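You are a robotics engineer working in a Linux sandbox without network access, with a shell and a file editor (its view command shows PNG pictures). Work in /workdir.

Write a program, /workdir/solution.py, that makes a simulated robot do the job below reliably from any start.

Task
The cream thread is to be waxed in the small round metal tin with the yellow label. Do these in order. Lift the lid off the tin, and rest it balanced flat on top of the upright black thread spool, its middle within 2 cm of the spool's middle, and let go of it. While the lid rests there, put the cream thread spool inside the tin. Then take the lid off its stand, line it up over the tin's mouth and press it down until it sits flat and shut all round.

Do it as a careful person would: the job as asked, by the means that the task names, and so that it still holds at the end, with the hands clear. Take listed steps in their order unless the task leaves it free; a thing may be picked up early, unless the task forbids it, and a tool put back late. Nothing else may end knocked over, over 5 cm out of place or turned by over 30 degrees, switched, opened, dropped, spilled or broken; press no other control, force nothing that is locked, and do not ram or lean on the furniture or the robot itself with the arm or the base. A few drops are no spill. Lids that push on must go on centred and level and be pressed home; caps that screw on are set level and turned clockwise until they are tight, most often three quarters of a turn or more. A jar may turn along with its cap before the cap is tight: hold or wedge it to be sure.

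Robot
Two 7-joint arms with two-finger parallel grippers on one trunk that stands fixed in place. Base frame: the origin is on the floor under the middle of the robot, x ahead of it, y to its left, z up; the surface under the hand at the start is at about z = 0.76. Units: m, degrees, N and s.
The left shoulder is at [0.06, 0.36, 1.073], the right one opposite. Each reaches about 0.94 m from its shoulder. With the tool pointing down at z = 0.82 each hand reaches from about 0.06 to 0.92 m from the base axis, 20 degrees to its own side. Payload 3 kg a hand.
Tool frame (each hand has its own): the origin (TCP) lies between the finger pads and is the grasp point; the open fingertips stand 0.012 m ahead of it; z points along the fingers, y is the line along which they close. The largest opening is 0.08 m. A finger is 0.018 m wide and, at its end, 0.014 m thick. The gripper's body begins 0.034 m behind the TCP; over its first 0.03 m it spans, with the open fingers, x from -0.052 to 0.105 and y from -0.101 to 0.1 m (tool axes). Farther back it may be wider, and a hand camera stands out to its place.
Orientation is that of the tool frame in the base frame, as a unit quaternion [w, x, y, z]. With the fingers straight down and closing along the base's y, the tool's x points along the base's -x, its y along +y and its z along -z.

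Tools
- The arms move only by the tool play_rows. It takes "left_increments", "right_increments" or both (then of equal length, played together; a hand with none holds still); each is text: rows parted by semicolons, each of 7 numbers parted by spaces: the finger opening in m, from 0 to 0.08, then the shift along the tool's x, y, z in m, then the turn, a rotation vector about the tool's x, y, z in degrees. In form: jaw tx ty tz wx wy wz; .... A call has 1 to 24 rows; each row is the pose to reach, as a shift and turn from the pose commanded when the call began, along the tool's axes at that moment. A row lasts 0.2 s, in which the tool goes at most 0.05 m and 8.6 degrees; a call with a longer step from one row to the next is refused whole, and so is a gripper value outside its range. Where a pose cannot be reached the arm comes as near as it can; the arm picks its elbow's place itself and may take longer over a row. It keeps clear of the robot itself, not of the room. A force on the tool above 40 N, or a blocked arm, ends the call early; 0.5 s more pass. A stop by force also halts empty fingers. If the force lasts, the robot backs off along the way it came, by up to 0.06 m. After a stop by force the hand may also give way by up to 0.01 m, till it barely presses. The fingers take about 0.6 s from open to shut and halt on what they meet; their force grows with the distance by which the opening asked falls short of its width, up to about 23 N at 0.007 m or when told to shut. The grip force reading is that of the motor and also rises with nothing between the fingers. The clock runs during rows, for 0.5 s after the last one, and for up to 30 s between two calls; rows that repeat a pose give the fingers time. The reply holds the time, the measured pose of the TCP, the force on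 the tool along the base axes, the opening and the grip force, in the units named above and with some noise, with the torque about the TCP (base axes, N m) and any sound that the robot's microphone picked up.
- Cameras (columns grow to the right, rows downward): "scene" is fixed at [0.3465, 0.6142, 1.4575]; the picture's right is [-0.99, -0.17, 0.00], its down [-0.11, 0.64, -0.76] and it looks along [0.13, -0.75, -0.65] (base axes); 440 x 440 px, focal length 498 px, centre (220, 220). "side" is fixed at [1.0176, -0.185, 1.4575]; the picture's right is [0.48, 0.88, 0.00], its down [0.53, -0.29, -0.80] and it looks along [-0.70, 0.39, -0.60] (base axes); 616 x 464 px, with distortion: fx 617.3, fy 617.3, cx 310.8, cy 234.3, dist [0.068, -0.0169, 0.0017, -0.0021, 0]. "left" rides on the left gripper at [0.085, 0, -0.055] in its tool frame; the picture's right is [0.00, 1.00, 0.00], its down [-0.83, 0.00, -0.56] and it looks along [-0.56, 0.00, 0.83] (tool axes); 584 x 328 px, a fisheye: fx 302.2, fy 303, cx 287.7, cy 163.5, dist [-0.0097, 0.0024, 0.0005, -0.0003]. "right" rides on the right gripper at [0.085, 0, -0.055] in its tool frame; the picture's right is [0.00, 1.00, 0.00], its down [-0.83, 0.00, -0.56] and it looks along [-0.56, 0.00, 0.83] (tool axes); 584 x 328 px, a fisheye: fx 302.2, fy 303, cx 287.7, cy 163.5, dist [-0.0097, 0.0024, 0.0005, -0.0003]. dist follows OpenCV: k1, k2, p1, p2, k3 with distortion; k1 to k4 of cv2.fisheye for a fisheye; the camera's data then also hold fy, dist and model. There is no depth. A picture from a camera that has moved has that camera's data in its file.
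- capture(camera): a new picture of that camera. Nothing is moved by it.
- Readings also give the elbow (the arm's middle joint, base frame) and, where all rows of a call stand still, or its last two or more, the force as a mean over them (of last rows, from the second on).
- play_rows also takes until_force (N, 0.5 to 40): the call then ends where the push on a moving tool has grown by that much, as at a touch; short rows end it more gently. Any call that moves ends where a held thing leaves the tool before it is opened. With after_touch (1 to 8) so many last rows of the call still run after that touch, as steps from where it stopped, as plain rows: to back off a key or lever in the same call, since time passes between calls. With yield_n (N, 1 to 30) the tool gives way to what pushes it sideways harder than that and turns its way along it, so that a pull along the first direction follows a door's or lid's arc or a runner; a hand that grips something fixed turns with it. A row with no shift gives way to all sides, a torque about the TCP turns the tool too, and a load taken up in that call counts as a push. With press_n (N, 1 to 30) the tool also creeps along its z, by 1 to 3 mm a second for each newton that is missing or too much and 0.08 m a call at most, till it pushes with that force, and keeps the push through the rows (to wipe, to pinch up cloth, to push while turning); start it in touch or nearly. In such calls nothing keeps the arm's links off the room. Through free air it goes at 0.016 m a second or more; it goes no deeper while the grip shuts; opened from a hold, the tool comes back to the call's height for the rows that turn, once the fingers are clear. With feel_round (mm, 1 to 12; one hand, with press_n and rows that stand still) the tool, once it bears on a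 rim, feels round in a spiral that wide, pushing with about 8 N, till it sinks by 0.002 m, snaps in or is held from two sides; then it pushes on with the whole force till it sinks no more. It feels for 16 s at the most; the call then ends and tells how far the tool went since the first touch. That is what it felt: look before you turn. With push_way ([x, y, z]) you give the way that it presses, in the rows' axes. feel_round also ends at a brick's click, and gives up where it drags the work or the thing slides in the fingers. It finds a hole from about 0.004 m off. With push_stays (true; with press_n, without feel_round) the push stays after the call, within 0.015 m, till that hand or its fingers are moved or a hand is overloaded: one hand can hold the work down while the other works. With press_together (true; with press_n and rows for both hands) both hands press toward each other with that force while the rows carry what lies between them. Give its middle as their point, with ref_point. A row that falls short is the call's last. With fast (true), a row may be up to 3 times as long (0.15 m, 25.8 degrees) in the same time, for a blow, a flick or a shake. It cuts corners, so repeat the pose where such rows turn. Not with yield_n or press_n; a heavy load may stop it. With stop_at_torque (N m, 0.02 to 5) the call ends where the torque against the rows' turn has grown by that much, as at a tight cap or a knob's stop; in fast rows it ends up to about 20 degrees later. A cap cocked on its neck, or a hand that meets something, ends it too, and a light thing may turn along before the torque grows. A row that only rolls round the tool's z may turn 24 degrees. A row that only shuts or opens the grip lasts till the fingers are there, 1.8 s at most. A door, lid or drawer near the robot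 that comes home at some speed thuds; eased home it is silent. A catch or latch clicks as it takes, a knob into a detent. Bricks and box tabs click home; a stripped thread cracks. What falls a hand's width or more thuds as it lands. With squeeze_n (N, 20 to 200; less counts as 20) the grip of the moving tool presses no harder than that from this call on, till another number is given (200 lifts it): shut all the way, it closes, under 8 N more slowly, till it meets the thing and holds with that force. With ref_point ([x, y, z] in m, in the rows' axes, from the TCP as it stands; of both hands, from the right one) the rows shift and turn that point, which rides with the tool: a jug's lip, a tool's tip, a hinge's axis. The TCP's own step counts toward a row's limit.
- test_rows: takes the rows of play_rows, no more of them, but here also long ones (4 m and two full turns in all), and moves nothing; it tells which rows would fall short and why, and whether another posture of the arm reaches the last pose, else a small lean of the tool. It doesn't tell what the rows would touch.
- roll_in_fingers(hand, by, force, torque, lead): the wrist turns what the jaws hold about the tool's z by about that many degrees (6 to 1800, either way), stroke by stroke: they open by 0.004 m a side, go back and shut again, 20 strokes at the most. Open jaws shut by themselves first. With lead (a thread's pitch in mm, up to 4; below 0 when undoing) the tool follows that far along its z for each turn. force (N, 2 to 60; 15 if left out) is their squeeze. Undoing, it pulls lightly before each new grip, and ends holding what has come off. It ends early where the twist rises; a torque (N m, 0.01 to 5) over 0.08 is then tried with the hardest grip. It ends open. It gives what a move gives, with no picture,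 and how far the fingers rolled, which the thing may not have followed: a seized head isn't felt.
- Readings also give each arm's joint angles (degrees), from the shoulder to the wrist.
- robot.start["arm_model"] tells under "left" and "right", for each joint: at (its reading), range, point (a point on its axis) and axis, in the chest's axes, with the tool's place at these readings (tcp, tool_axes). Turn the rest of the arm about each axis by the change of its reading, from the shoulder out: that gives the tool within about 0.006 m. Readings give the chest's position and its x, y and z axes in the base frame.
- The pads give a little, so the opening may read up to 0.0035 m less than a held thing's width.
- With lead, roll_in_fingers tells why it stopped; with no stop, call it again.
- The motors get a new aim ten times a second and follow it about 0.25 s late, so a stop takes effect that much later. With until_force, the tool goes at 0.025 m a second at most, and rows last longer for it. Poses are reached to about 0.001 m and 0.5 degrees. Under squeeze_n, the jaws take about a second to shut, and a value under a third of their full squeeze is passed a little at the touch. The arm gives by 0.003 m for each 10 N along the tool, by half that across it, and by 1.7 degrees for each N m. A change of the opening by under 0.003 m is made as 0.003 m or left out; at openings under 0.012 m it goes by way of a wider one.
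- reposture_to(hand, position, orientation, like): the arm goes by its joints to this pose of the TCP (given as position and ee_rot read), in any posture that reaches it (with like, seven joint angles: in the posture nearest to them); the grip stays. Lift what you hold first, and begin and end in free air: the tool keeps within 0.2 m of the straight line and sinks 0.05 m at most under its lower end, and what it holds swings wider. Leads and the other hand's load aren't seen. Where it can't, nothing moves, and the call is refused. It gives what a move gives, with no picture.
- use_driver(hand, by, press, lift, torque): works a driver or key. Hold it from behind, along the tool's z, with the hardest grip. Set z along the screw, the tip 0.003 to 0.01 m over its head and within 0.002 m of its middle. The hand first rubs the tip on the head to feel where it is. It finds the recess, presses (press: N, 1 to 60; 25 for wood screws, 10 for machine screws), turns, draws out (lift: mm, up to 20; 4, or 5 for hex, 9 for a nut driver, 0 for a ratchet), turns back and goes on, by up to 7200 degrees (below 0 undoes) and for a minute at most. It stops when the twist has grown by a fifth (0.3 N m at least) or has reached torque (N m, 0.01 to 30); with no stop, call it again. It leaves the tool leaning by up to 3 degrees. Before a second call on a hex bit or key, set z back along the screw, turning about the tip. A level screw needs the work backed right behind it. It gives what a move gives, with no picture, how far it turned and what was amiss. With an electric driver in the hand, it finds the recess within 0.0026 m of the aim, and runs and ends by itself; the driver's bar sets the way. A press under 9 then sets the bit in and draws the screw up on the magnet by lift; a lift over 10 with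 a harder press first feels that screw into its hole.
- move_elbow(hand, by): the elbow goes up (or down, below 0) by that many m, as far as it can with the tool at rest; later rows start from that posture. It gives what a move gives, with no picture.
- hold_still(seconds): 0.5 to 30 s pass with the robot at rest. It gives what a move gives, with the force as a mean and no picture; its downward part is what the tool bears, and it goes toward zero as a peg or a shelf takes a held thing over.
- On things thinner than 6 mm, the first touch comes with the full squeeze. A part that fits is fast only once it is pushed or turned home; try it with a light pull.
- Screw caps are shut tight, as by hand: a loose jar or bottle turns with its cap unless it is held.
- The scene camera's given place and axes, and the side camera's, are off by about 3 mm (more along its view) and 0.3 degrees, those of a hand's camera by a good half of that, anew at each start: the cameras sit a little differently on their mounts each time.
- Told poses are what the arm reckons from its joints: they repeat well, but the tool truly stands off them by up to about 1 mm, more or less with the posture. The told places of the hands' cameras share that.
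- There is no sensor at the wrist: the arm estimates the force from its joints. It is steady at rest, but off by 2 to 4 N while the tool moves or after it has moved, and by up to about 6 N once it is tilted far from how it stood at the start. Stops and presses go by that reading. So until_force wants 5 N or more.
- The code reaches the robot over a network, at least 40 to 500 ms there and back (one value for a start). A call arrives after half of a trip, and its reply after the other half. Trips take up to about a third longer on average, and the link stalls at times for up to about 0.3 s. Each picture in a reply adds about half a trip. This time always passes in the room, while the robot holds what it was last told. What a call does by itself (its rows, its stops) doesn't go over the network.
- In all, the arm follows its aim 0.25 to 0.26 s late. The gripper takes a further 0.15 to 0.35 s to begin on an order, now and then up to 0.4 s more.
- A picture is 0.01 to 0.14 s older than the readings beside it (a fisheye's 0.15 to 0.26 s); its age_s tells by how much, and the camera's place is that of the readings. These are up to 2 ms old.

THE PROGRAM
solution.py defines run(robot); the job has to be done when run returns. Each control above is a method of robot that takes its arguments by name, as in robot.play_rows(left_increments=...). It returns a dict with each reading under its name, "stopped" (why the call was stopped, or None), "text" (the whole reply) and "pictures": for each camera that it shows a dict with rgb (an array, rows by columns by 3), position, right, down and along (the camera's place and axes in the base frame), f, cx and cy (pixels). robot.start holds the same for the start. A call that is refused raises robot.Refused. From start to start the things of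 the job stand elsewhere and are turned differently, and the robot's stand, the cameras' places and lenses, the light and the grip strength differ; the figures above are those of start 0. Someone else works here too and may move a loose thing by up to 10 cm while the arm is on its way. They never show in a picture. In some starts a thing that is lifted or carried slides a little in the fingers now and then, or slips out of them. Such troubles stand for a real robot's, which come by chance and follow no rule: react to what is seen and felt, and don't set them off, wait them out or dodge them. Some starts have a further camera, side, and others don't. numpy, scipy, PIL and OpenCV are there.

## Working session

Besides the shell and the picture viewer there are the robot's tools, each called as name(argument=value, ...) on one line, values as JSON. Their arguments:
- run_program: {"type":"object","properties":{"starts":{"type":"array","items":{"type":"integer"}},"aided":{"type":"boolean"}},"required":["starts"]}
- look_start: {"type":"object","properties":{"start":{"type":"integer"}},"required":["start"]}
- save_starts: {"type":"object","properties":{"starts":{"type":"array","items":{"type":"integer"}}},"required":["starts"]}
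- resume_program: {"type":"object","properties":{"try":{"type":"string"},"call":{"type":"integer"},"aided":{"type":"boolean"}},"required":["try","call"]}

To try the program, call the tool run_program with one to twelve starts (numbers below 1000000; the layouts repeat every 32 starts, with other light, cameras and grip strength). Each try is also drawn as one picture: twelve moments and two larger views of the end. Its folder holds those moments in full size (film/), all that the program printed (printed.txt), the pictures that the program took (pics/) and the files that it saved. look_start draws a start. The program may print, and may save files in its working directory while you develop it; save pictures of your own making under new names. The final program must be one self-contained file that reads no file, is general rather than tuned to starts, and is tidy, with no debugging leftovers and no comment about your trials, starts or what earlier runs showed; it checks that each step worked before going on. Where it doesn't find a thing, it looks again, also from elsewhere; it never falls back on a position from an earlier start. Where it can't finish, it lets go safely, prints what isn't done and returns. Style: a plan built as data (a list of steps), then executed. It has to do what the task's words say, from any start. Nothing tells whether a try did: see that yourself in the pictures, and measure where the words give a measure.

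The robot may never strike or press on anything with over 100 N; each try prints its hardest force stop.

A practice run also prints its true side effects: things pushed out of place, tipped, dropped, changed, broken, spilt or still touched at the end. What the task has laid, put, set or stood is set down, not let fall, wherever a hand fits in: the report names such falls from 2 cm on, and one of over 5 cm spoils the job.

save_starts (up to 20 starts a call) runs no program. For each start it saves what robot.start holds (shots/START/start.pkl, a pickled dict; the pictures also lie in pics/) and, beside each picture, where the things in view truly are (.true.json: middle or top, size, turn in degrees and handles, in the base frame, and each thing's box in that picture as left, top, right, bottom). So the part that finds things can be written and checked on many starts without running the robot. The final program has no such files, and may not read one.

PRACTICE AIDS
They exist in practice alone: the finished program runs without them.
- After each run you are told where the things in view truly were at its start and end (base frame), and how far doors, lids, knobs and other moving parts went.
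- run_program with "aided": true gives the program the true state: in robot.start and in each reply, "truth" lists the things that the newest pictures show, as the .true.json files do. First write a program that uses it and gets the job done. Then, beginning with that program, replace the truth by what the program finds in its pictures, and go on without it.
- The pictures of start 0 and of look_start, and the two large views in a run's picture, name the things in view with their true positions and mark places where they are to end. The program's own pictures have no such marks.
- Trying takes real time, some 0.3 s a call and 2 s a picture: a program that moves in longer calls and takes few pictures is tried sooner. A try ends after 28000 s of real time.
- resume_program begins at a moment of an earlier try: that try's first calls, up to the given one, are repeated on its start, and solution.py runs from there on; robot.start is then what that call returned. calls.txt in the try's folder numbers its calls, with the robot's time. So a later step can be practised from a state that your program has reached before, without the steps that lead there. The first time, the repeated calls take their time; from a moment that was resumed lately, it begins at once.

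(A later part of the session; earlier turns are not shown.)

```bash
cd /workdir && wc -l src/*.py && cat src/a_head.py src/b_arm.py src/c_hand.py
```

```text
   98 src/a_head.py
  105 src/b_arm.py
  171 src/c_hand.py
   81 src/d0_view.py
  180 src/d_see.py
  487 src/e_job.py
 1122 total
"""Wax the cream thread: lid onto the black spool, cream spool into the tin, lid pressed back on."""
import contextlib
import itertools
import re
from collections import Counter, namedtuple

import cv2
import numpy as np
from scipy.optimize import least_squares
from scipy.spatial.transform import Rotation

# Sizes of the things, in m.
TABLE = 0.76
TIN_R, TIN_H = 0.036, 0.071
LIP_R, LIP_Z, RIM_R, RIM_Z = 0.0293, -0.0018, 0.0368, 0.0016     # the mouth's inner and outer edge, from the tin's top
LID_R, LID_H, DOT_R = 0.0355, 0.0035, 0.0111
SPOOL_R, SPOOL_H = 0.014, 0.043
SHUT_H, LOOSE_H = 0.0754, 0.0766     # the lid's top over the bench, pressed home and merely laid on
MOUTH_DEPTH = 0.0165    # how far the fingers go into the tin with the spool between them
BENCH = ((0.1, 1.05), (-0.55, 0.6))

# Sizes of the gripper, in m.
OPEN, TIP, FINGER_HALF = 0.08, 0.012, 0.009
HANDS = ('left', 'right')
CAMERA = np.array([0.085, 0.0, -0.055])
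MOST_SLANT = 63     # degrees from straight down, beyond which a sighting is too rough
TRAVEL_Z = 0.95
PARKED = np.array([0.38, 0.54, 1.08])
LEANS = (0, 14, 25, 34)     # of the fingers from straight down, for more reach
UP = np.array([0.0, 0.0, 1.0])

# The hand cameras sweep the bench along these lanes (y), stopping at these stations (x, lean).
SWEEP_LANES, SWEEP_STATIONS, SWEEP_Z = (0.06, 0.3), ((0.3, -15), (0.46, -8), (0.62, 5)), 1.0

Cylinder = namedtuple('Cylinder', 'xy radius top')
Stop = namedtuple('Stop', 'xy tip_z jaw ignoring axis', defaults=[None])
Stance = namedtuple('Stance', 'cost rot q')
Load = namedtuple('Load', 'name width origin rot offset')
POLE = Cylinder(np.zeros(2), 0.035, 2.0)


class Setback(Exception):
    """A step did not work as it should have; `back_to` is an earlier step that has to be done again."""

    def __init__(self, message, back_to=None):
        super().__init__(message)
        self.back_to = back_to


def at(xy, z):
    return np.array([xy[0], xy[1], z])


def heading(degrees):
    return np.array([np.cos(np.radians(degrees)), np.sin(np.radians(degrees)), 0.0])


def bearing(vector):
    return np.degrees(np.arctan2(vector[1], vector[0]))


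def skew(azimuth, axis):
    """The angle between a heading and an axis on the bench; none if there is no axis."""
    return 0.0 if axis is None else abs((azimuth - axis + 90) % 180 - 90)


def distance(a, b):
    return float(np.hypot(a[0] - b[0], a[1] - b[1]))


def angle_between(rot, other):
    return np.degrees(Rotation.from_matrix(rot.T @ other).magnitude())


def orientation(azimuth, lean=0.0, camera_ahead=False):
    """Fingers leaning from straight down toward the azimuth; the camera trails unless it is put ahead."""
    turn = Rotation.from_euler('ZY', [azimuth, -lean], degrees=True).as_matrix()
    return turn @ np.diag([1.0, -1.0, -1.0] if camera_ahead else [-1.0, 1.0, -1.0])


def pinch_pose(xy, tip_z, rot):
    """The TCP's place that puts the lowest pads over xy and the fingers' lowest edge at tip_z."""
    slope = rot[2, 0]
    pad = rot @ [-np.clip(slope / 0.17, -1, 1) * 0.0055, 0.0, 0.0085]
    return at(np.asarray(xy)[:2] - pad[:2], tip_z - TIP * rot[2, 2] + FINGER_HALF * abs(slope))


def look_pose(target, rot, height, angle):
    """The TCP's place at this height from which the camera sees the target `angle` degrees off the fingers."""
    angle = min(np.radians(angle), np.radians(MOST_SLANT - 10) + np.arcsin(rot[2, 0]))
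    ray = rot @ [-np.sin(angle), 0.0, np.cos(angle)]
    offset = rot @ CAMERA
    return target - ray * (height + offset[2] - target[2]) / -ray[2] - offset


def tip_height(position, rot):
    return position[2] + TIP * rot[2, 2] - FINGER_HALF * abs(rot[2, 0])


# ---------------------------------------------------------------- arm geometry

def box_points(*spans):
    axes = [np.linspace(low, high, 2 + int((high - low) / 0.012)) for low, high in spans]
    return np.array(list(itertools.product(*axes)))


HAND_BODY = np.vstack([box_points((-0.032, 0.032), (-0.1, 0.1), (-0.1, -0.036)),
                       box_points((-0.052, -0.032), (-0.02, 0.02), (-0.075, -0.036)),
                       box_points((0.032, 0.105), (-0.016, 0.016), (-0.08, -0.04))])


def hand_points(position, rot, jaw):
    """Points that outline the gripper with its fingers and camera."""
    fingers = [(x, side * (jaw / 2 + share * thick), z) for side in (-1, 1) for share in (0, 0.5, 1)
               for x in (-FINGER_HALF, FINGER_HALF)
               for z, thick in ((TIP, 0.014), (0.0, 0.016), (-0.012, 0.021), (-0.024, 0.026))]
    return position + np.vstack([HAND_BODY, fingers]) @ rot.T


def clearance(points, cylinders, radii=0.0):
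    """The least distance from the points (or balls) to upright cylinders; below zero if they overlap."""
    least = 1.0
    for xy, radius, top in cylinders:
        beside = np.hypot(*(points[:, :2] - xy).T) - radius
        above = points[:, 2] - top
        gap = np.where((beside > 0) & (above > 0), np.hypot(beside, above), np.maximum(beside, above))
        least = min(least, float(np.min(gap - radii)))
    return least


class Arm:
    """Kinematics and rough shape of one arm, from the robot's own model."""

    EASY = np.radians([0, 0, 0, 115, 0, 60, -45])
    STARTS = ((0, 0, 0), (0, -60, -70), (0, 60, 70), (0, -60, 70), (0, 60, -70), (60, 40, 0), (-60, -40, 0))
    MOST_BENT = np.radians(161)     # an elbow bent further brings the wrist up against the upper arm

    def __init__(self, start, name):
        model, chest = start['arm_model'][name], np.array(start['chest position'])
        self.zero, self.limits = np.radians(model['at']), np.radians(model['range'])
        self.limits[3, 1] = min(self.limits[3, 1], self.MOST_BENT)
        self.points, self.tcp = np.array(model['point']) + chest, np.array(model['tcp']) + chest
        self.axes = np.array(model['axis']) / np.linalg.norm(model['axis'], axis=1)[:, None]
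        self.rot = Rotation.from_matrix(np.array(model['tool_axes']).T).as_matrix()
        self.base = self.points[0]

    def forward(self, q):
        rot, shift, points, axes = np.eye(3), np.zeros(3), [], []
        turns = Rotation.from_rotvec(self.axes * (q - self.zero)[:, None]).as_matrix()
        for point, axis, turn in zip(self.points, self.axes, turns):
            points.append(rot @ point + shift)
            axes.append(rot @ axis)
            shift, rot = shift + rot @ (point - turn @ point), rot @ turn
        return rot @ self.tcp + shift, rot @ self.rot, np.array(points), np.array(axes)

    def solve(self, position, rot, q):
        """Joint angles near q that give the pose, or None."""
        middle, half = self.limits.mean(1), np.diff(self.limits).ravel() / 2
        for k in range(40):
            tcp, now, points, axes = self.forward(q)
            error = np.r_[position - tcp, 0.3 * Rotation.from_matrix(rot @ now.T).as_rotvec()]
            if k > 8 and np.linalg.norm(error) < 3e-4:
                return q
            jacobian = np.vstack([np.cross(axes, tcp - points).T, 0.3 * axes.T])
            inverse = jacobian.T @ np.linalg.inv(jacobian @ jacobian.T + 1e-4 * np.eye(6))
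            ease = -0.3 * ((q - middle) / half) ** 5 * (k < 30)
            step = inverse @ error + (np.eye(7) - inverse @ jacobian) @ ease
            q = np.clip(q + step * min(1.0, 0.5 / (np.abs(step).max() + 1e-9)), *self.limits.T)
        return None

    def slack(self, q):
        """Degrees to the nearest joint limit; a nearly straight elbow counts as a limit."""
        return np.degrees(min(np.min(q - self.limits[:, 0]), np.min(self.limits[:, 1] - q), q[3] - 0.6))

    def strain(self, q):
        return 0.03 * np.degrees(np.abs(q - self.EASY)[[0, 1, 2, 4, 6]]).sum() + max(0.0, 25 - self.slack(q))

    def posture(self, position, rot):
        """The easiest posture that reaches the pose with the elbow up, or None."""
        wrist = position - 0.207 * rot[:, 2] - self.base
        if np.linalg.norm(wrist) > 0.81:
            return None
        turn = self.axes[0, 2] * bearing(wrist)
        seeds = [self.EASY + np.radians([turn - elbow, -abs(elbow) / 2, elbow, 0, swing, 0, roll])
                 for elbow, swing, roll in self.STARTS]
        found = [self.solve(position, rot, seed) for seed in seeds]
        found = [q for q in found if q is not None and self.slack(q) > 5 and self.forward(q)[2][3, 2] > 1.05]
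        return min(found, key=self.strain, default=None)

    def balls(self, q):
        """Centres and radii of balls that cover the arm from the shoulder to the gripper's flange."""
        tcp, rot, points, axes = self.forward(q)
        shoulder, elbow, wrist, plate = points[1], points[3], points[4], points[4] + 0.08 * axes[5]
        links = [(shoulder, elbow, 0.09), (elbow, wrist, 0.075), ((elbow + wrist) / 2 + 0.06 * axes[5], plate, 0.055),
                 (tcp - 0.13 * rot[:, 2], tcp - 0.25 * rot[:, 2], 0.055)]
        centres = np.vstack([np.linspace(a, b, 6) for a, b, _ in links])
        return centres, np.repeat([radius for _, _, radius in links], 6)


def between(balls, others):
    gaps = np.linalg.norm(balls[0][:, None] - others[0][None], axis=2)
    return float(np.min(gaps - balls[1][:, None] - others[1][None]))


# ---------------------------------------------------------------- moving

class Link:
    """Passes calls to the robot and keeps its newest readings and the sounds that it has heard."""

    def __init__(self, robot):
        self.robot, self.readings, self.sounds = robot, dict(robot.start), []

    def call(self, control, **arguments):
        try:
            reply = getattr(self.robot, control)(**arguments)
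        except self.robot.Refused as refusal:
            raise Setback(f'{control} was refused: {refusal}')
        self.readings.update(reply)
        for line in re.findall(r'heard.*', reply['text']):
            self.sounds += re.findall(r'pop|snap', line)
        return reply


class Hand:
    """One arm with its gripper. It keeps the commanded pose, since rows are counted from there."""

    def __init__(self, link, name):
        self.link, self.name = link, name
        self.arm = Arm(link.robot.start, name)
        self.side = 1 if name == 'left' else -1
        position, rot = PARKED * [1, self.side, 1], orientation(0)
        self.parking = position, rot, self.arm.posture(position, rot)
        self.jaw, self.parked = OPEN, False
        self.load = None                # what the fingers carry
        self.way_out = np.zeros(3)      # the shift that frees the fingers from a tight place
        self.aim = None                 # the pose to which it last travelled
        self.doubts = []                # such poses from which something has gone wrong
        self.mount = None               # correction of the camera's place, once it is measured
        self.adopt_pose()

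    def read(self, key):
        return np.array(self.link.readings[f'{self.name}_{key}'])

    @property
    def gap(self):
        return float(self.read('finger_gap'))

    @property
    def joints(self):
        return np.radians(self.read('joint angles'))

    def doubt(self, position, rot):
        """A cost for poses like those from which something has gone wrong."""
        return sum(8 * max(0.0, 1 - angle_between(rot, doubted) / 45)
                   for place, doubted in self.doubts if distance(place, position) < 0.12)

    def adopt_pose(self):
        self.position = self.read('position')
        self.rot = Rotation.from_quat(np.roll(self.read('ee_rot'), -1)).as_matrix()

    def move(self, position=None, rot=None, jaw=None, pace=0.04, dwell=0, **options):
        """Goes straight to a pose, at most `pace` a row. Returns why it stopped early, or None."""
        position = self.position if position is None else np.asarray(position, float)
        rot = self.rot if rot is None else rot
        self.jaw, self.parked = self.jaw if jaw is None else jaw, False
        while True:
            shift = self.rot.T @ (position - self.position)
            turn = Rotation.from_matrix(self.rot.T @ rot).as_rotvec(degrees=True)
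            count = int(np.ceil(max(1, np.linalg.norm(shift) / pace - 1e-6, np.linalg.norm(turn) / 8)))
            shares = np.minimum(np.arange(1, count + dwell + 1) / count, 1)[:24]
            rows = '; '.join(' '.join(f'{v:.5f}' for v in (self.jaw, *(s * shift), *(s * turn))) for s in shares)
            stopped = self.link.call('play_rows', **{f'{self.name}_increments': rows}, **options)['stopped']
            if stopped:
                self.adopt_pose()
                return stopped
            self.position = self.position + self.rot @ (shares[-1] * shift)
            self.rot = self.rot @ Rotation.from_rotvec(shares[-1] * turn, degrees=True).as_matrix()
            if shares[-1] == 1:
                return None

    def go(self, position=None, rot=None, **options):
        """A move that has to arrive."""
        stopped = self.move(position, rot, **options)
        self.check_hold()
        if stopped:
            raise Setback(f'the {self.name} hand was stopped: {stopped}')
        if np.linalg.norm(self.read('position') - self.position) > 0.006:
            self.adopt_pose()
            raise Setback(f'the {self.name} hand fell short of its place')

    def check_hold(self):
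        if self.load and self.gap < self.load.width - 0.003:
            raise Setback(f'the {self.load.name} has slipped out of the fingers')

    def rise(self, height):
        if self.position[2] < height - 0.002:
            self.go(at(self.position, height))

    def land(self, position, sideways=0.0015):
        """Comes down on a place from just above, and anew while the arm settles too far off it."""
        allowance = np.zeros(3)
        for _ in range(5):
            self.go(position + allowance + 0.004 * UP, pace=0.02)
            self.go(position + allowance)
            miss = self.read('position') - position
            if abs(miss[2]) < 0.00035 and np.hypot(*miss[:2]) < sideways:
                return
            allowance = np.clip(allowance - 0.6 * miss, -0.001, 0.001)

    def touch(self, depth):
        """Feels down by at most `depth`. Returns the fingertips' height at a touch that is felt twice, or None."""
        floor, felt = self.position - depth * UP, np.inf
        while self.move(floor, pace=0.002, until_force=5):
            height = tip_height(self.position, self.rot)
            if height > felt - 0.0005:
                return felt
            felt = height
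        return None

    def set_jaw(self, jaw, **options):
        self.move(jaw=jaw, dwell=3, **options)
        return self.gap

    def swing(self, position, rot, q):
        """Goes by the joints to a pose in free air."""
        self.parked = False
        quaternion = np.roll(Rotation.from_matrix(rot).as_quat(), 1)
        stopped = self.link.call('reposture_to', hand=self.name, position=position.tolist(),
                                 orientation=quaternion.tolist(), like=np.degrees(q).tolist())['stopped']
        self.adopt_pose()
        if stopped or np.linalg.norm(self.position - position) > 0.01:
            raise Setback(f'the {self.name} arm did not get there: {stopped}')

    def park(self):
        if not self.parked:
            self.rise(TRAVEL_Z)
            self.swing(*self.parking)
            self.parked = True

    def travel(self, position, rot, q, jaw):
        """Goes to a pose in free air with a posture like q, by way of the parking place if it must."""
        self.aim = position, rot
        self.rise(TRAVEL_Z)
        near = self.arm.solve(position, rot, q)
        q = q if near is None else near
        try:
            self.swing(position, rot, q)
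        except Setback:
            self.park()
            self.swing(position, rot, q)
        self.go(position, rot, jaw=jaw, dwell=3 * (jaw != self.jaw))

    def let_go(self):
        """Puts back what the fingers carry, opens them and draws them out."""
        load, self.load = self.load, None
        if load:
            self.link.call('hold_still', seconds=2)     # time for the fingers to shut, if they have lost it
        if load and self.gap > load.width - 0.01:
            if distance(self.position, load.origin) > 0.01:
                self.move(at(self.position, max(self.position[2], load.origin[2] + 0.09)))
                self.move(at(load.origin, self.position[2]), load.rot)
            self.move(at(self.position, min(self.position[2], load.origin[2] + 0.012)), pace=0.02)
            self.touch(max(0.0, self.position[2] - load.origin[2] - 0.001))
        if self.jaw == 0 and self.gap > 0.01:
            self.set_jaw(min(OPEN, self.gap + 0.012))
        if self.way_out.any():
            self.move(self.position + self.way_out, pace=0.02)
            self.way_out = np.zeros(3)

    def look(self):
        """A view from the hand's camera, once the arm has settled."""
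        self.link.call('hold_still', seconds=0.5)
        self.check_hold()
        return View(self.link.call('capture', camera=self.name)['pictures'][self.name], self.mount)
```

```bash
cd /workdir && cat src/e_job.py
```

```text
# ---------------------------------------------------------------- the job

class Job:
    """What is known of the things, and the steps that work on them."""

    def __init__(self, robot):
        self.link = Link(robot)
        self.hands = [Hand(self.link, name) for name in HANDS]
        self.places = {}                # the middle of each thing's top, by name
        self.table = TABLE
        self.spool_axis = 0.0           # the heading of the cream spool, if it lies on its side
        self.gauger = None              # the hand that felt the height of the shut lid

    @property
    def lid_fast(self):
        """The lid pops as it leaves its seat and snaps as it takes again."""
        return self.link.sounds[-1:] != ['pop']

    # ------------------------------------------------------------ looking

    def observe(self, hand):
        """Takes a picture with the hand's camera and notes the things that stand in it."""
        view = hand.look()
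        seen = find_things(view, self.table, self.lid_fast)
        if hand.load:
            seen.pop(hand.load.name, None)
            if hand.load.name == 'lid':
                self.follow_lid(hand, view)
        elif 'cream' not in seen and 'cream' not in self.places:
            lying = find_lying_spool(view, self.table)
            if lying:
                seen['cream'], self.spool_axis = lying[0] + SPOOL_R * UP, lying[1]
        if 'lid' in seen and seen['lid'][2] > self.table + TIN_H:
            seen['tin'] = at(seen['lid'], self.table + TIN_H)
        self.places.update(seen)

    def follow_lid(self, hand, view):
        """Notes where the lid sits in the fingers, if the view shows it."""
        tcp = hand.read('position')
        top = tcp + hand.rot @ hand.load.offset
        dot = find_dot(view, top[2])
        if dot is not None and np.linalg.norm(dot - top) < 0.02:
            hand.load = hand.load._replace(offset=hand.rot.T @ (dot - tcp))

    def outlooks(self):
        """Poses for a search: above where the hands are, then along lanes over the whole bench."""
        for hand in self.hands:
            if hand.aim and not hand.parked:
                yield [(hand, at(hand.position + back * hand.rot[:, 0], SWEEP_Z), hand.rot) for back in (0.0, 0.12)]
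        for lane, hand in itertools.product(SWEEP_LANES, self.hands):
            yield [(hand, np.array([x, hand.side * lane, SWEEP_Z]), orientation(0, lean)) for x, lean in SWEEP_STATIONS]

    def look_for(self, *names):
        """Searches with the hand cameras till the named things are seen. Returns those that are not."""
        for outlooks in self.outlooks():
            if all(name in self.places for name in names):
                break
            for hand, position, rot in outlooks:
                q = hand.arm.posture(position, rot)
                if q is not None:
                    self.take_turn(hand).travel(position, rot, q, jaw=0.0)
                    self.observe(hand)
        return [name for name in names if name not in self.places]

    def search(self, *names):
        missing = self.look_for(*names)
        if missing:
            raise Setback(f'not found: {", ".join(missing)}')

    def sight(self, hand, name, within=0.02):
        """Where the thing is now; it is a setback if it is not about where it was."""
        before, home = self.places.pop(name), hand.position
        self.observe(hand)
        for aside in (0.02, -0.02):
            if name not in self.places:
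                hand.go(home + aside * hand.rot[:, 1] + 0.02 * UP)
                self.observe(hand)
                hand.go(home)
        if name not in self.places:
            raise Setback(f'the {name} is no longer where it was')
        if np.linalg.norm(self.places[name] - before) > within:
            raise Setback(f'the {name} has moved')
        return self.places[name]

    def calibrate(self, hand, name):
        """Measures how the camera sits on the hand, from several views of one thing."""
        rot, place, sightings = hand.rot, self.places[name], []
        for roll, above, angle in ((0, 0.01, 46), (-40, 0.04, 40), (-40, 0.09, 22), (40, 0.09, 22), (40, 0.02, 44)):
            turned = rot @ Rotation.from_euler('z', roll, degrees=True).as_matrix()
            position = look_pose(place, turned, self.carry_height(turned) + above, angle)
            q = hand.arm.solve(position, turned, hand.joints)
            if q is not None and hand.arm.slack(q) > 3:
                hand.go(position, turned)
                view = hand.look()
                point = find_things(view, self.table, self.lid_fast).get(name)
                if point is not None and np.linalg.norm(point - place) < 0.008:
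                    sightings.append((view, point))
        hand.go(at(place, max(hand.position[2], self.carry_height(rot) + 0.02)), rot)
        if len(sightings) >= 3:
            hand.mount = fit_mount(sightings)

    def lid_is_on(self, name):
        lid, stand = self.places['lid'], self.places[name]
        return distance(lid, stand) < (TIN_R if name == 'tin' else SPOOL_R) and abs(lid[2] - stand[2] - 0.004) < 0.012

    # ------------------------------------------------------------ choosing how to reach

    def room(self, position, rot, jaw, ignoring):
        """How far the hand in this pose keeps from the things, and its body from the bench."""
        radii = {'tin': TIN_R, 'lid': LID_R}
        obstacles = [Cylinder(place[:2], radii.get(name, SPOOL_R), place[2])
                     for name, place in self.places.items() if name not in ignoring]
        points = hand_points(position, rot, jaw)
        return min(clearance(points, obstacles), points[:len(HAND_BODY), 2].min() - self.table)

    def carry_height(self, rot):
        """The TCP's height at which the whole hand passes over the tin."""
        return self.table + SHUT_H + 0.014 - hand_points(np.zeros(3), rot, OPEN)[:, 2].min()

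    def stance(self, hand, lean, stop, before):
        """The best orientation for a grip at this stop; it follows on from the stance before, if there is one."""
        options = []
        for azimuth in range(-165, 181, 15):
            rot = orientation(azimuth, lean)
            position = pinch_pose(stop.xy, stop.tip_z, rot)
            room = self.room(position, rot, stop.jaw, stop.ignoring)
            turn = 0 if before is None else angle_between(before.rot, rot)
            if room > 0.003 and turn < 100 and skew(azimuth, stop.axis) < 35:
                cost = (1500 * max(0.0, 0.015 - room) + 0.08 * abs(azimuth) + 0.03 * turn + hand.doubt(position, rot)
                        + 0.04 * skew(azimuth, stop.axis) ** 2)
                options.append((cost, position, rot))
        for cost, position, rot in sorted(options, key=lambda option: option[0]):
            q = hand.arm.posture(position, rot) if before is None else hand.arm.solve(position, rot, before.q)
            if q is None or hand.arm.slack(q) < 8:
                continue
            over = [look_pose(at(stop.xy, stop.tip_z), rot, height, 22) for height in (stop.tip_z + 0.08, TRAVEL_Z)]
            if all(hand.arm.solve(place, rot, q) is not None for place in (*over, at(position, stop.tip_z + 0.1))):
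                return Stance(cost + hand.arm.strain(q), rot, q)
        return None

    def reach(self, *stops, favourite=None):
        """The hand and its stance at each stop, with one lean for all so that a carried thing stays level."""
        options = []
        for lean, hand in itertools.product(LEANS, self.hands):
            if any(cost < lean for cost, _, _ in options):
                break
            stances = []
            for stop in stops:
                stances.append(self.stance(hand, lean, stop, stances[-1] if stances else None))
                if stances[-1] is None:
                    break
            else:
                cost = np.mean([stance.cost for stance in stances]) + lean + 4 * (hand.mount is None)
                options.append((cost + 30 * (favourite not in (None, hand)), hand, stances))
        if not options:
            raise Setback('neither hand can reach there')
        return min(options, key=lambda option: option[0])[1:]

    def take_turn(self, hand):
        """Parks the other hand, so that this one has the bench to itself."""
        for other in self.hands:
            if other is not hand:
                other.park()
        return hand

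    def approach(self, hand, stance, name, jaw):
        """Comes over a thing, looking from high up and again from close by. Returns its place."""
        self.take_turn(hand).travel(look_pose(self.places[name], stance.rot, TRAVEL_Z, 22), stance.rot, stance.q, jaw)
        place = self.sight(hand, name, 0.03)
        if hand.mount is None and self.gauger:
            self.calibrate(hand, name)
        hand.go(look_pose(place, stance.rot, max(self.carry_height(stance.rot), place[2] + 0.06), 38))
        return self.sight(hand, name)

    def descend(self, hand, stop, above):
        """Brings the fingertips straight down to this far above the stop, if there is still room for the hand."""
        goal = pinch_pose(stop.xy, stop.tip_z, hand.rot)
        if self.room(goal, hand.rot, stop.jaw, stop.ignoring) < 0.001:
            raise Setback('something has come in the way')
        hand.go(at(goal, hand.position[2]))
        hand.way_out = (above + 0.03) * UP
        hand.go(goal + above * UP, pace=0.005, until_force=10)

    def pick_up(self, hand, name, height):
        """Lifts the thing that the fingers have closed on."""
        offset = hand.rot.T @ (self.places.pop(name) - hand.read('position')) * [1, 0, 1]
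        hand.load, hand.way_out = Load(name, hand.gap, hand.position, hand.rot, offset), np.zeros(3)
        hand.go(at(hand.position, height))

    # ------------------------------------------------------------ opening the tin

    def top_stop(self):
        return Stop(self.places['lid'], self.table + SHUT_H, 0.0, ('lid', 'tin'))

    def over_lid(self):
        """Brings a hand with shut fingers over the lid, the one that gauged it if that can be."""
        self.search('lid', 'tin')
        hand, (stance,) = self.reach(self.top_stop(), favourite=self.gauger)
        return hand, self.approach(hand, stance, 'lid', 0.0)

    def gauge_tin(self):
        """Feels the height of the shut lid: the measure for all grips, and for the lid when it is back."""
        self.search('lid', 'tin', 'black', 'cream')
        hand, _ = self.over_lid()
        self.descend(hand, self.top_stop(), 0.015)
        height = hand.touch(0.03)
        hand.let_go()
        if height is None:
            raise Setback('the fingers did not meet the lid')
        self.table, self.gauger = height - SHUT_H, hand

    def hold_poses(self, azimuth):
        """The poses of the hand that holds the tin from one side and of the one that pinches its lid."""
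        tin, pull_rot = self.places['tin'], orientation(azimuth + 180, 42)
        return ((at(tin - 0.008 * heading(azimuth), self.table + 0.061), orientation(azimuth, 63, camera_ahead=True)),
                (pinch_pose(tin, self.table + TIN_H, pull_rot), pull_rot))

    def hold_room(self, azimuth):
        (hold, hold_rot), pull = self.hold_poses(azimuth)
        way_in = [(hold - back * heading(azimuth), hold_rot) for back in (0.0, 0.025, 0.05)]
        return min(self.room(*pose, OPEN, ('tin', 'lid')) for pose in (*way_in, pull))

    def hold_plan(self):
        """Which hand holds the tin, toward which azimuth, and the postures of both arms."""
        options = []
        for (holder, puller), azimuth in itertools.product((self.hands, self.hands[::-1]), range(-135, 136, 15)):
            room, (hold, pull) = self.hold_room(azimuth), self.hold_poses(azimuth)
            hold_q = holder.arm.posture(*hold) if room > 0.003 else None
            pull_q = puller.arm.posture(*pull) if hold_q is not None else None
            if pull_q is None:
                continue
            holding, pulling = holder.arm.balls(hold_q), puller.arm.balls(pull_q)
            space = min(between(holding, pulling), between(holding, puller.arm.balls(puller.parking[2])) - 0.05,
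                        *(clearance(centres, [POLE], radii) for centres, radii in (holding, pulling)))
            if space > 0.02:
                cost = (holder.arm.strain(hold_q) + puller.arm.strain(pull_q) + holder.doubt(*hold) + puller.doubt(*pull)
                        + 300 * max(0.0, 0.08 - space) + 1500 * max(0.0, 0.012 - room)
                        + 30 * max(0.0, 0.2 - heading(azimuth)[0]))
                options.append((cost, holder, puller, azimuth, hold_q, pull_q))
        if not options:
            raise Setback('there is no room to hold the tin')
        return min(options, key=lambda option: option[0])[1:]

    def loosen_lid(self):
        """One hand holds the tin down while the other pulls the lid out of its seat and leaves it lying on it."""
        _, lid = self.over_lid()
        holder, puller, azimuth, hold_q, pull_q = self.hold_plan()
        (hold, hold_rot), (_, pull_rot) = self.hold_poses(azimuth)
        toward = heading(azimuth)

        self.take_turn(holder).travel(at(hold - 0.05 * toward, TRAVEL_Z + 0.01), hold_rot, hold_q, OPEN)
        self.sight(holder, 'lid')
        holder.go(hold - 0.05 * toward + 0.05 * UP)
        self.sight(holder, 'lid', 0.012)
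        if self.hold_room(azimuth) < 0:
            raise Setback('something has come in the way')
        holder.go(hold - 0.045 * toward, until_force=10)
        self.sight(holder, 'lid', 0.012)
        holder.way_out = -0.05 * toward
        holder.go(hold, pace=0.005, until_force=10)
        if not 0.068 < holder.set_jaw(0.0, squeeze_n=200) < 0.075:
            raise Setback('the tin is not in the grip')

        over = pinch_pose(lid, self.table + SHUT_H + 0.008, pull_rot)
        puller.travel(at(over + 0.09 * toward, TRAVEL_Z + 0.01), pull_rot, pull_q, 0.045)
        puller.way_out = 0.07 * toward + 0.07 * UP
        puller.go(over + 0.015 * (toward + UP))
        puller.go(over)
        self.pull_lid(puller, lid)
        for hand in (puller, holder):
            hand.let_go()
            hand.park()
        if self.lid_fast:
            raise Setback('the lid did not come loose')

    def pull_lid(self, hand, lid):
        """Feels for the lid's top, pinches its rim and pulls till it pops."""
        top = hand.touch(0.014)
        if top is None:
            raise Setback('the fingers did not meet the lid')
        hand.go(hand.position + 0.005 * UP)
        hand.set_jaw(OPEN)
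        seat = pinch_pose(lid, top - 0.0038, hand.rot)
        hand.land(seat)
        hand.set_jaw(0.0, squeeze_n=200)
        for lift in (0.007, 0.015):
            if self.lid_fast and hand.gap > 0.06:
                hand.move(seat + lift * UP, pace=0.0015, dwell=2)
        if hand.gap > 0.06:
            hand.move(seat + 0.004 * UP, pace=0.004)
        hand.set_jaw(OPEN)
        hand.go(hand.position + 0.012 * UP)

    # ------------------------------------------------------------ moving the lid

    def lid_stop(self, stand):
        """Where the fingertips are when they hold the lid on the tin or on the black spool."""
        height = {'tin': LOOSE_H, 'black': SPOOL_H + LID_H}[stand] - 0.005
        return Stop(self.places[stand], self.table + height, OPEN, ('lid', stand))

    def take_lid(self, target):
        """Grips the lid where it lies and lifts it. Returns the hand and its stance for the target."""
        self.search('lid', 'tin', 'black')
        stand = next((name for name in ('tin', 'black') if self.lid_is_on(name)), None)
        if stand == 'tin' and self.lid_fast:
            self.loosen_lid()
        lid = self.places['lid']
        stop = self.lid_stop(stand) if stand else Stop(lid, max(self.table, lid[2] - 0.007), OPEN, ('lid',))
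        hand, (taking, laying) = self.reach(stop._replace(xy=lid), self.lid_stop(target))
        lid, tip_z = self.approach(hand, taking, 'lid', OPEN), stop.tip_z
        self.descend(hand, stop._replace(xy=lid), 0.012)
        if tip_z < self.table + 0.005:
            tip_z = (hand.touch(0.018) or tip_z) + 0.0003
        for higher in (0.0, 0.0008, 0.0016):
            hand.land(pinch_pose(lid, tip_z + higher, hand.rot))
            if hand.set_jaw(0.0, squeeze_n=20) < 0.0703 or stand != 'tin':
                break
            hand.set_jaw(OPEN)
        if not 0.066 < hand.gap < 0.0706:
            raise Setback('the lid is not in the grip')
        self.pick_up(hand, 'lid', self.carry_height(hand.rot))
        return hand, laying

    def rest_lid(self):
        """Lays the lid flat on the black spool."""
        hand, laying = self.take_lid('black')
        hand.go(look_pose(self.places['black'], laying.rot, self.carry_height(laying.rot), 24), laying.rot)
        top = self.sight(hand, 'black', 0.03) + LID_H * UP
        rest = top - hand.rot @ hand.load.offset
        hand.go(at(rest, hand.position[2]))
        hand.go(rest + 0.008 * UP, pace=0.005, until_force=10)
        touched = hand.touch(0.014)
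        hand.check_hold()
        if touched is None:
            raise Setback('the lid did not come down on the black spool')
        hand.load, hand.way_out = None, 0.03 * UP
        hand.go(hand.position + 0.001 * UP)
        hand.let_go()
        self.places['lid'] = top
        hand.go(look_pose(top, hand.rot, self.carry_height(hand.rot) + 0.02, 38))
        self.sight(hand, 'lid', 0.009)

    def lay_lid(self):
        """Lays the lid on the tin's mouth, centred and without pressing it."""
        hand, laying = self.take_lid('tin')
        outlook = look_pose(self.places['tin'], laying.rot, self.carry_height(laying.rot) + 0.02, 28)
        hand.go(outlook, laying.rot)
        top = at(self.sight(hand, 'tin', 0.03), self.table + LOOSE_H)
        rest = top + 0.0025 * UP - hand.rot @ hand.load.offset
        hand.go(at(rest, outlook[2]))
        hand.land(rest, sideways=0.0007)
        hand.load, hand.way_out = None, 0.02 * UP
        hand.let_go()
        self.places['lid'] = top
        hand.go(outlook)
        if distance(self.sight(hand, 'lid'), top) > 0.0022:
            raise Setback('the lid lies off centre')

    def press_lid(self):
        """Drives the lid home with a firm push in its middle, and feels that it sits as low as it did all round."""
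        hand, lid = self.over_lid()
        if not self.lid_is_on('tin'):
            raise Setback('the lid is not on the tin', back_to=Job.lay_lid)
        shut = self.table + SHUT_H
        give = 0.003 + 0.018 * distance(lid, hand.arm.base) ** 2     # the arm is softer the farther it reaches
        self.descend(hand, self.top_stop(), 0.012)
        for depth in (give, 1.5 * give):
            if not self.lid_fast:
                hand.move(pinch_pose(lid, shut - depth, hand.rot), pace=(0.012 + depth) / 2, dwell=3)
                hand.go(pinch_pose(lid, shut + 0.012, hand.rot), dwell=2)
        if not self.lid_fast:
            raise Setback('the lid did not snap shut', back_to=Job.lay_lid)
        heights = []
        for azimuth in (0, 120, 240):
            hand.go(pinch_pose(lid + 0.02 * heading(azimuth), shut + 0.005, hand.rot))
            heights.append(hand.touch(0.009))
            hand.go(at(hand.position, hand.position[2] + 0.006))
        if None in heights or max(heights) > shut + 0.0008:
            raise Setback('the lid has caught without going home', back_to=Job.lay_lid)

    # ------------------------------------------------------------ the cream spool

    def mouth_stop(self):
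        return Stop(self.places['tin'], self.table + TIN_H - MOUTH_DEPTH, 0.031, ('tin',))

    def spool_stop(self):
        """Where the fingertips are when they hold the cream spool: by its top, or across it if it lies."""
        spool = self.places['cream']
        if spool[2] > self.table + 0.035:
            return Stop(spool, spool[2] - 0.009, 0.052, ('cream',))
        return Stop(spool, self.table + 0.009, 0.052, ('cream',), self.spool_axis)

    def lower_spool(self):
        """Takes the cream spool, lowers it as far into the tin as the fingers go, and frees it there."""
        hand, (taking, lowering) = self.reach(self.spool_stop(), self.mouth_stop())
        self.approach(hand, taking, 'cream', 0.052)
        stop = self.spool_stop()
        if skew(bearing(hand.rot[:, 0]), stop.axis) > 40:
            raise Setback('the cream spool lies another way than it seemed')
        self.descend(hand, stop, 0.0)
        if not 0.012 < hand.set_jaw(0.0, squeeze_n=20) < 0.031:
            raise Setback('the cream spool is not in the grip')
        height = hand.position[2] + TIN_H + 0.015
        self.pick_up(hand, 'cream', height)
        hand.go(look_pose(self.places['tin'], lowering.rot, height, 27), lowering.rot)
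        self.sight(hand, 'tin', 0.03)
        self.descend(hand, self.mouth_stop(), MOUTH_DEPTH + 0.002)
        hand.move(hand.position - (MOUTH_DEPTH + 0.002) * UP, pace=0.003, until_force=7)
        hand.load = None
        hand.set_jaw(0.031)
        if hand.set_jaw(0.0) > 0.005:
            hand.set_jaw(0.034)
            hand.go(hand.position + 0.012 * UP, pace=0.004)
            hand.set_jaw(0.0)
        return hand

    def load_tin(self):
        """Puts the cream spool in the open tin, and feels that it is there."""
        self.search('tin', 'black', 'lid')
        if not self.lid_is_on('black'):
            raise Setback('the lid is not on the black spool', back_to=Job.rest_lid)
        if self.look_for('cream'):
            hand, (stance,) = self.reach(self.mouth_stop())
            self.approach(hand, stance, 'tin', 0.0)
            self.descend(hand, self.mouth_stop(), MOUTH_DEPTH)
        else:
            hand = self.lower_spool()
        felt = hand.touch(tip_height(hand.position, hand.rot) - self.table - 0.025)
        hand.way_out = np.zeros(3)
        hand.go(at(hand.position, self.carry_height(hand.rot)), pace=0.02)
        if felt is None:
            raise Setback('the cream spool is not in the tin')

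    # ------------------------------------------------------------ ending

    def let_go(self):
        for hand in sorted(self.hands, key=lambda hand: -hand.position[2]):
            with contextlib.suppress(Setback):
                hand.let_go()

    def recover(self):
        """After a setback: lets go safely, and takes against the poses that led to it."""
        for hand in self.hands:
            if hand.aim and not hand.parked:
                hand.doubts.append(hand.aim)
        self.let_go()

    def clear_hands(self):
        self.let_go()
        for hand in sorted(self.hands, key=lambda hand: -hand.position[2]):
            hand.park()


Step = namedtuple('Step', 'name action')

PLAN = [
    Step('find and gauge the tin', Job.gauge_tin),
    Step('pull the lid loose', Job.loosen_lid),
    Step('rest the lid on the black spool', Job.rest_lid),
    Step('put the cream spool in the tin', Job.load_tin),
    Step('lay the lid on the tin', Job.lay_lid),
    Step('press the lid shut', Job.press_lid),
    Step('take the hands away', Job.clear_hands),
]
TRIES = 6


def run(robot):
    job, setbacks, index = Job(robot), Counter(), 0
    while index < len(PLAN):
        step = PLAN[index]
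        try:
            step.action(job)
            print(f'done: {step.name}')
            index += 1
        except Setback as setback:
            print(f'{step.name}: {setback}')
            job.recover()
            setbacks[step] += 1
            index = [planned.action for planned in PLAN].index(setback.back_to or step.action)
            if setbacks[step] >= TRIES:
                print('not done: ' + '; '.join(planned.name for planned in PLAN[index:]))
                with contextlib.suppress(Setback):
                    job.clear_hands()
                return
```

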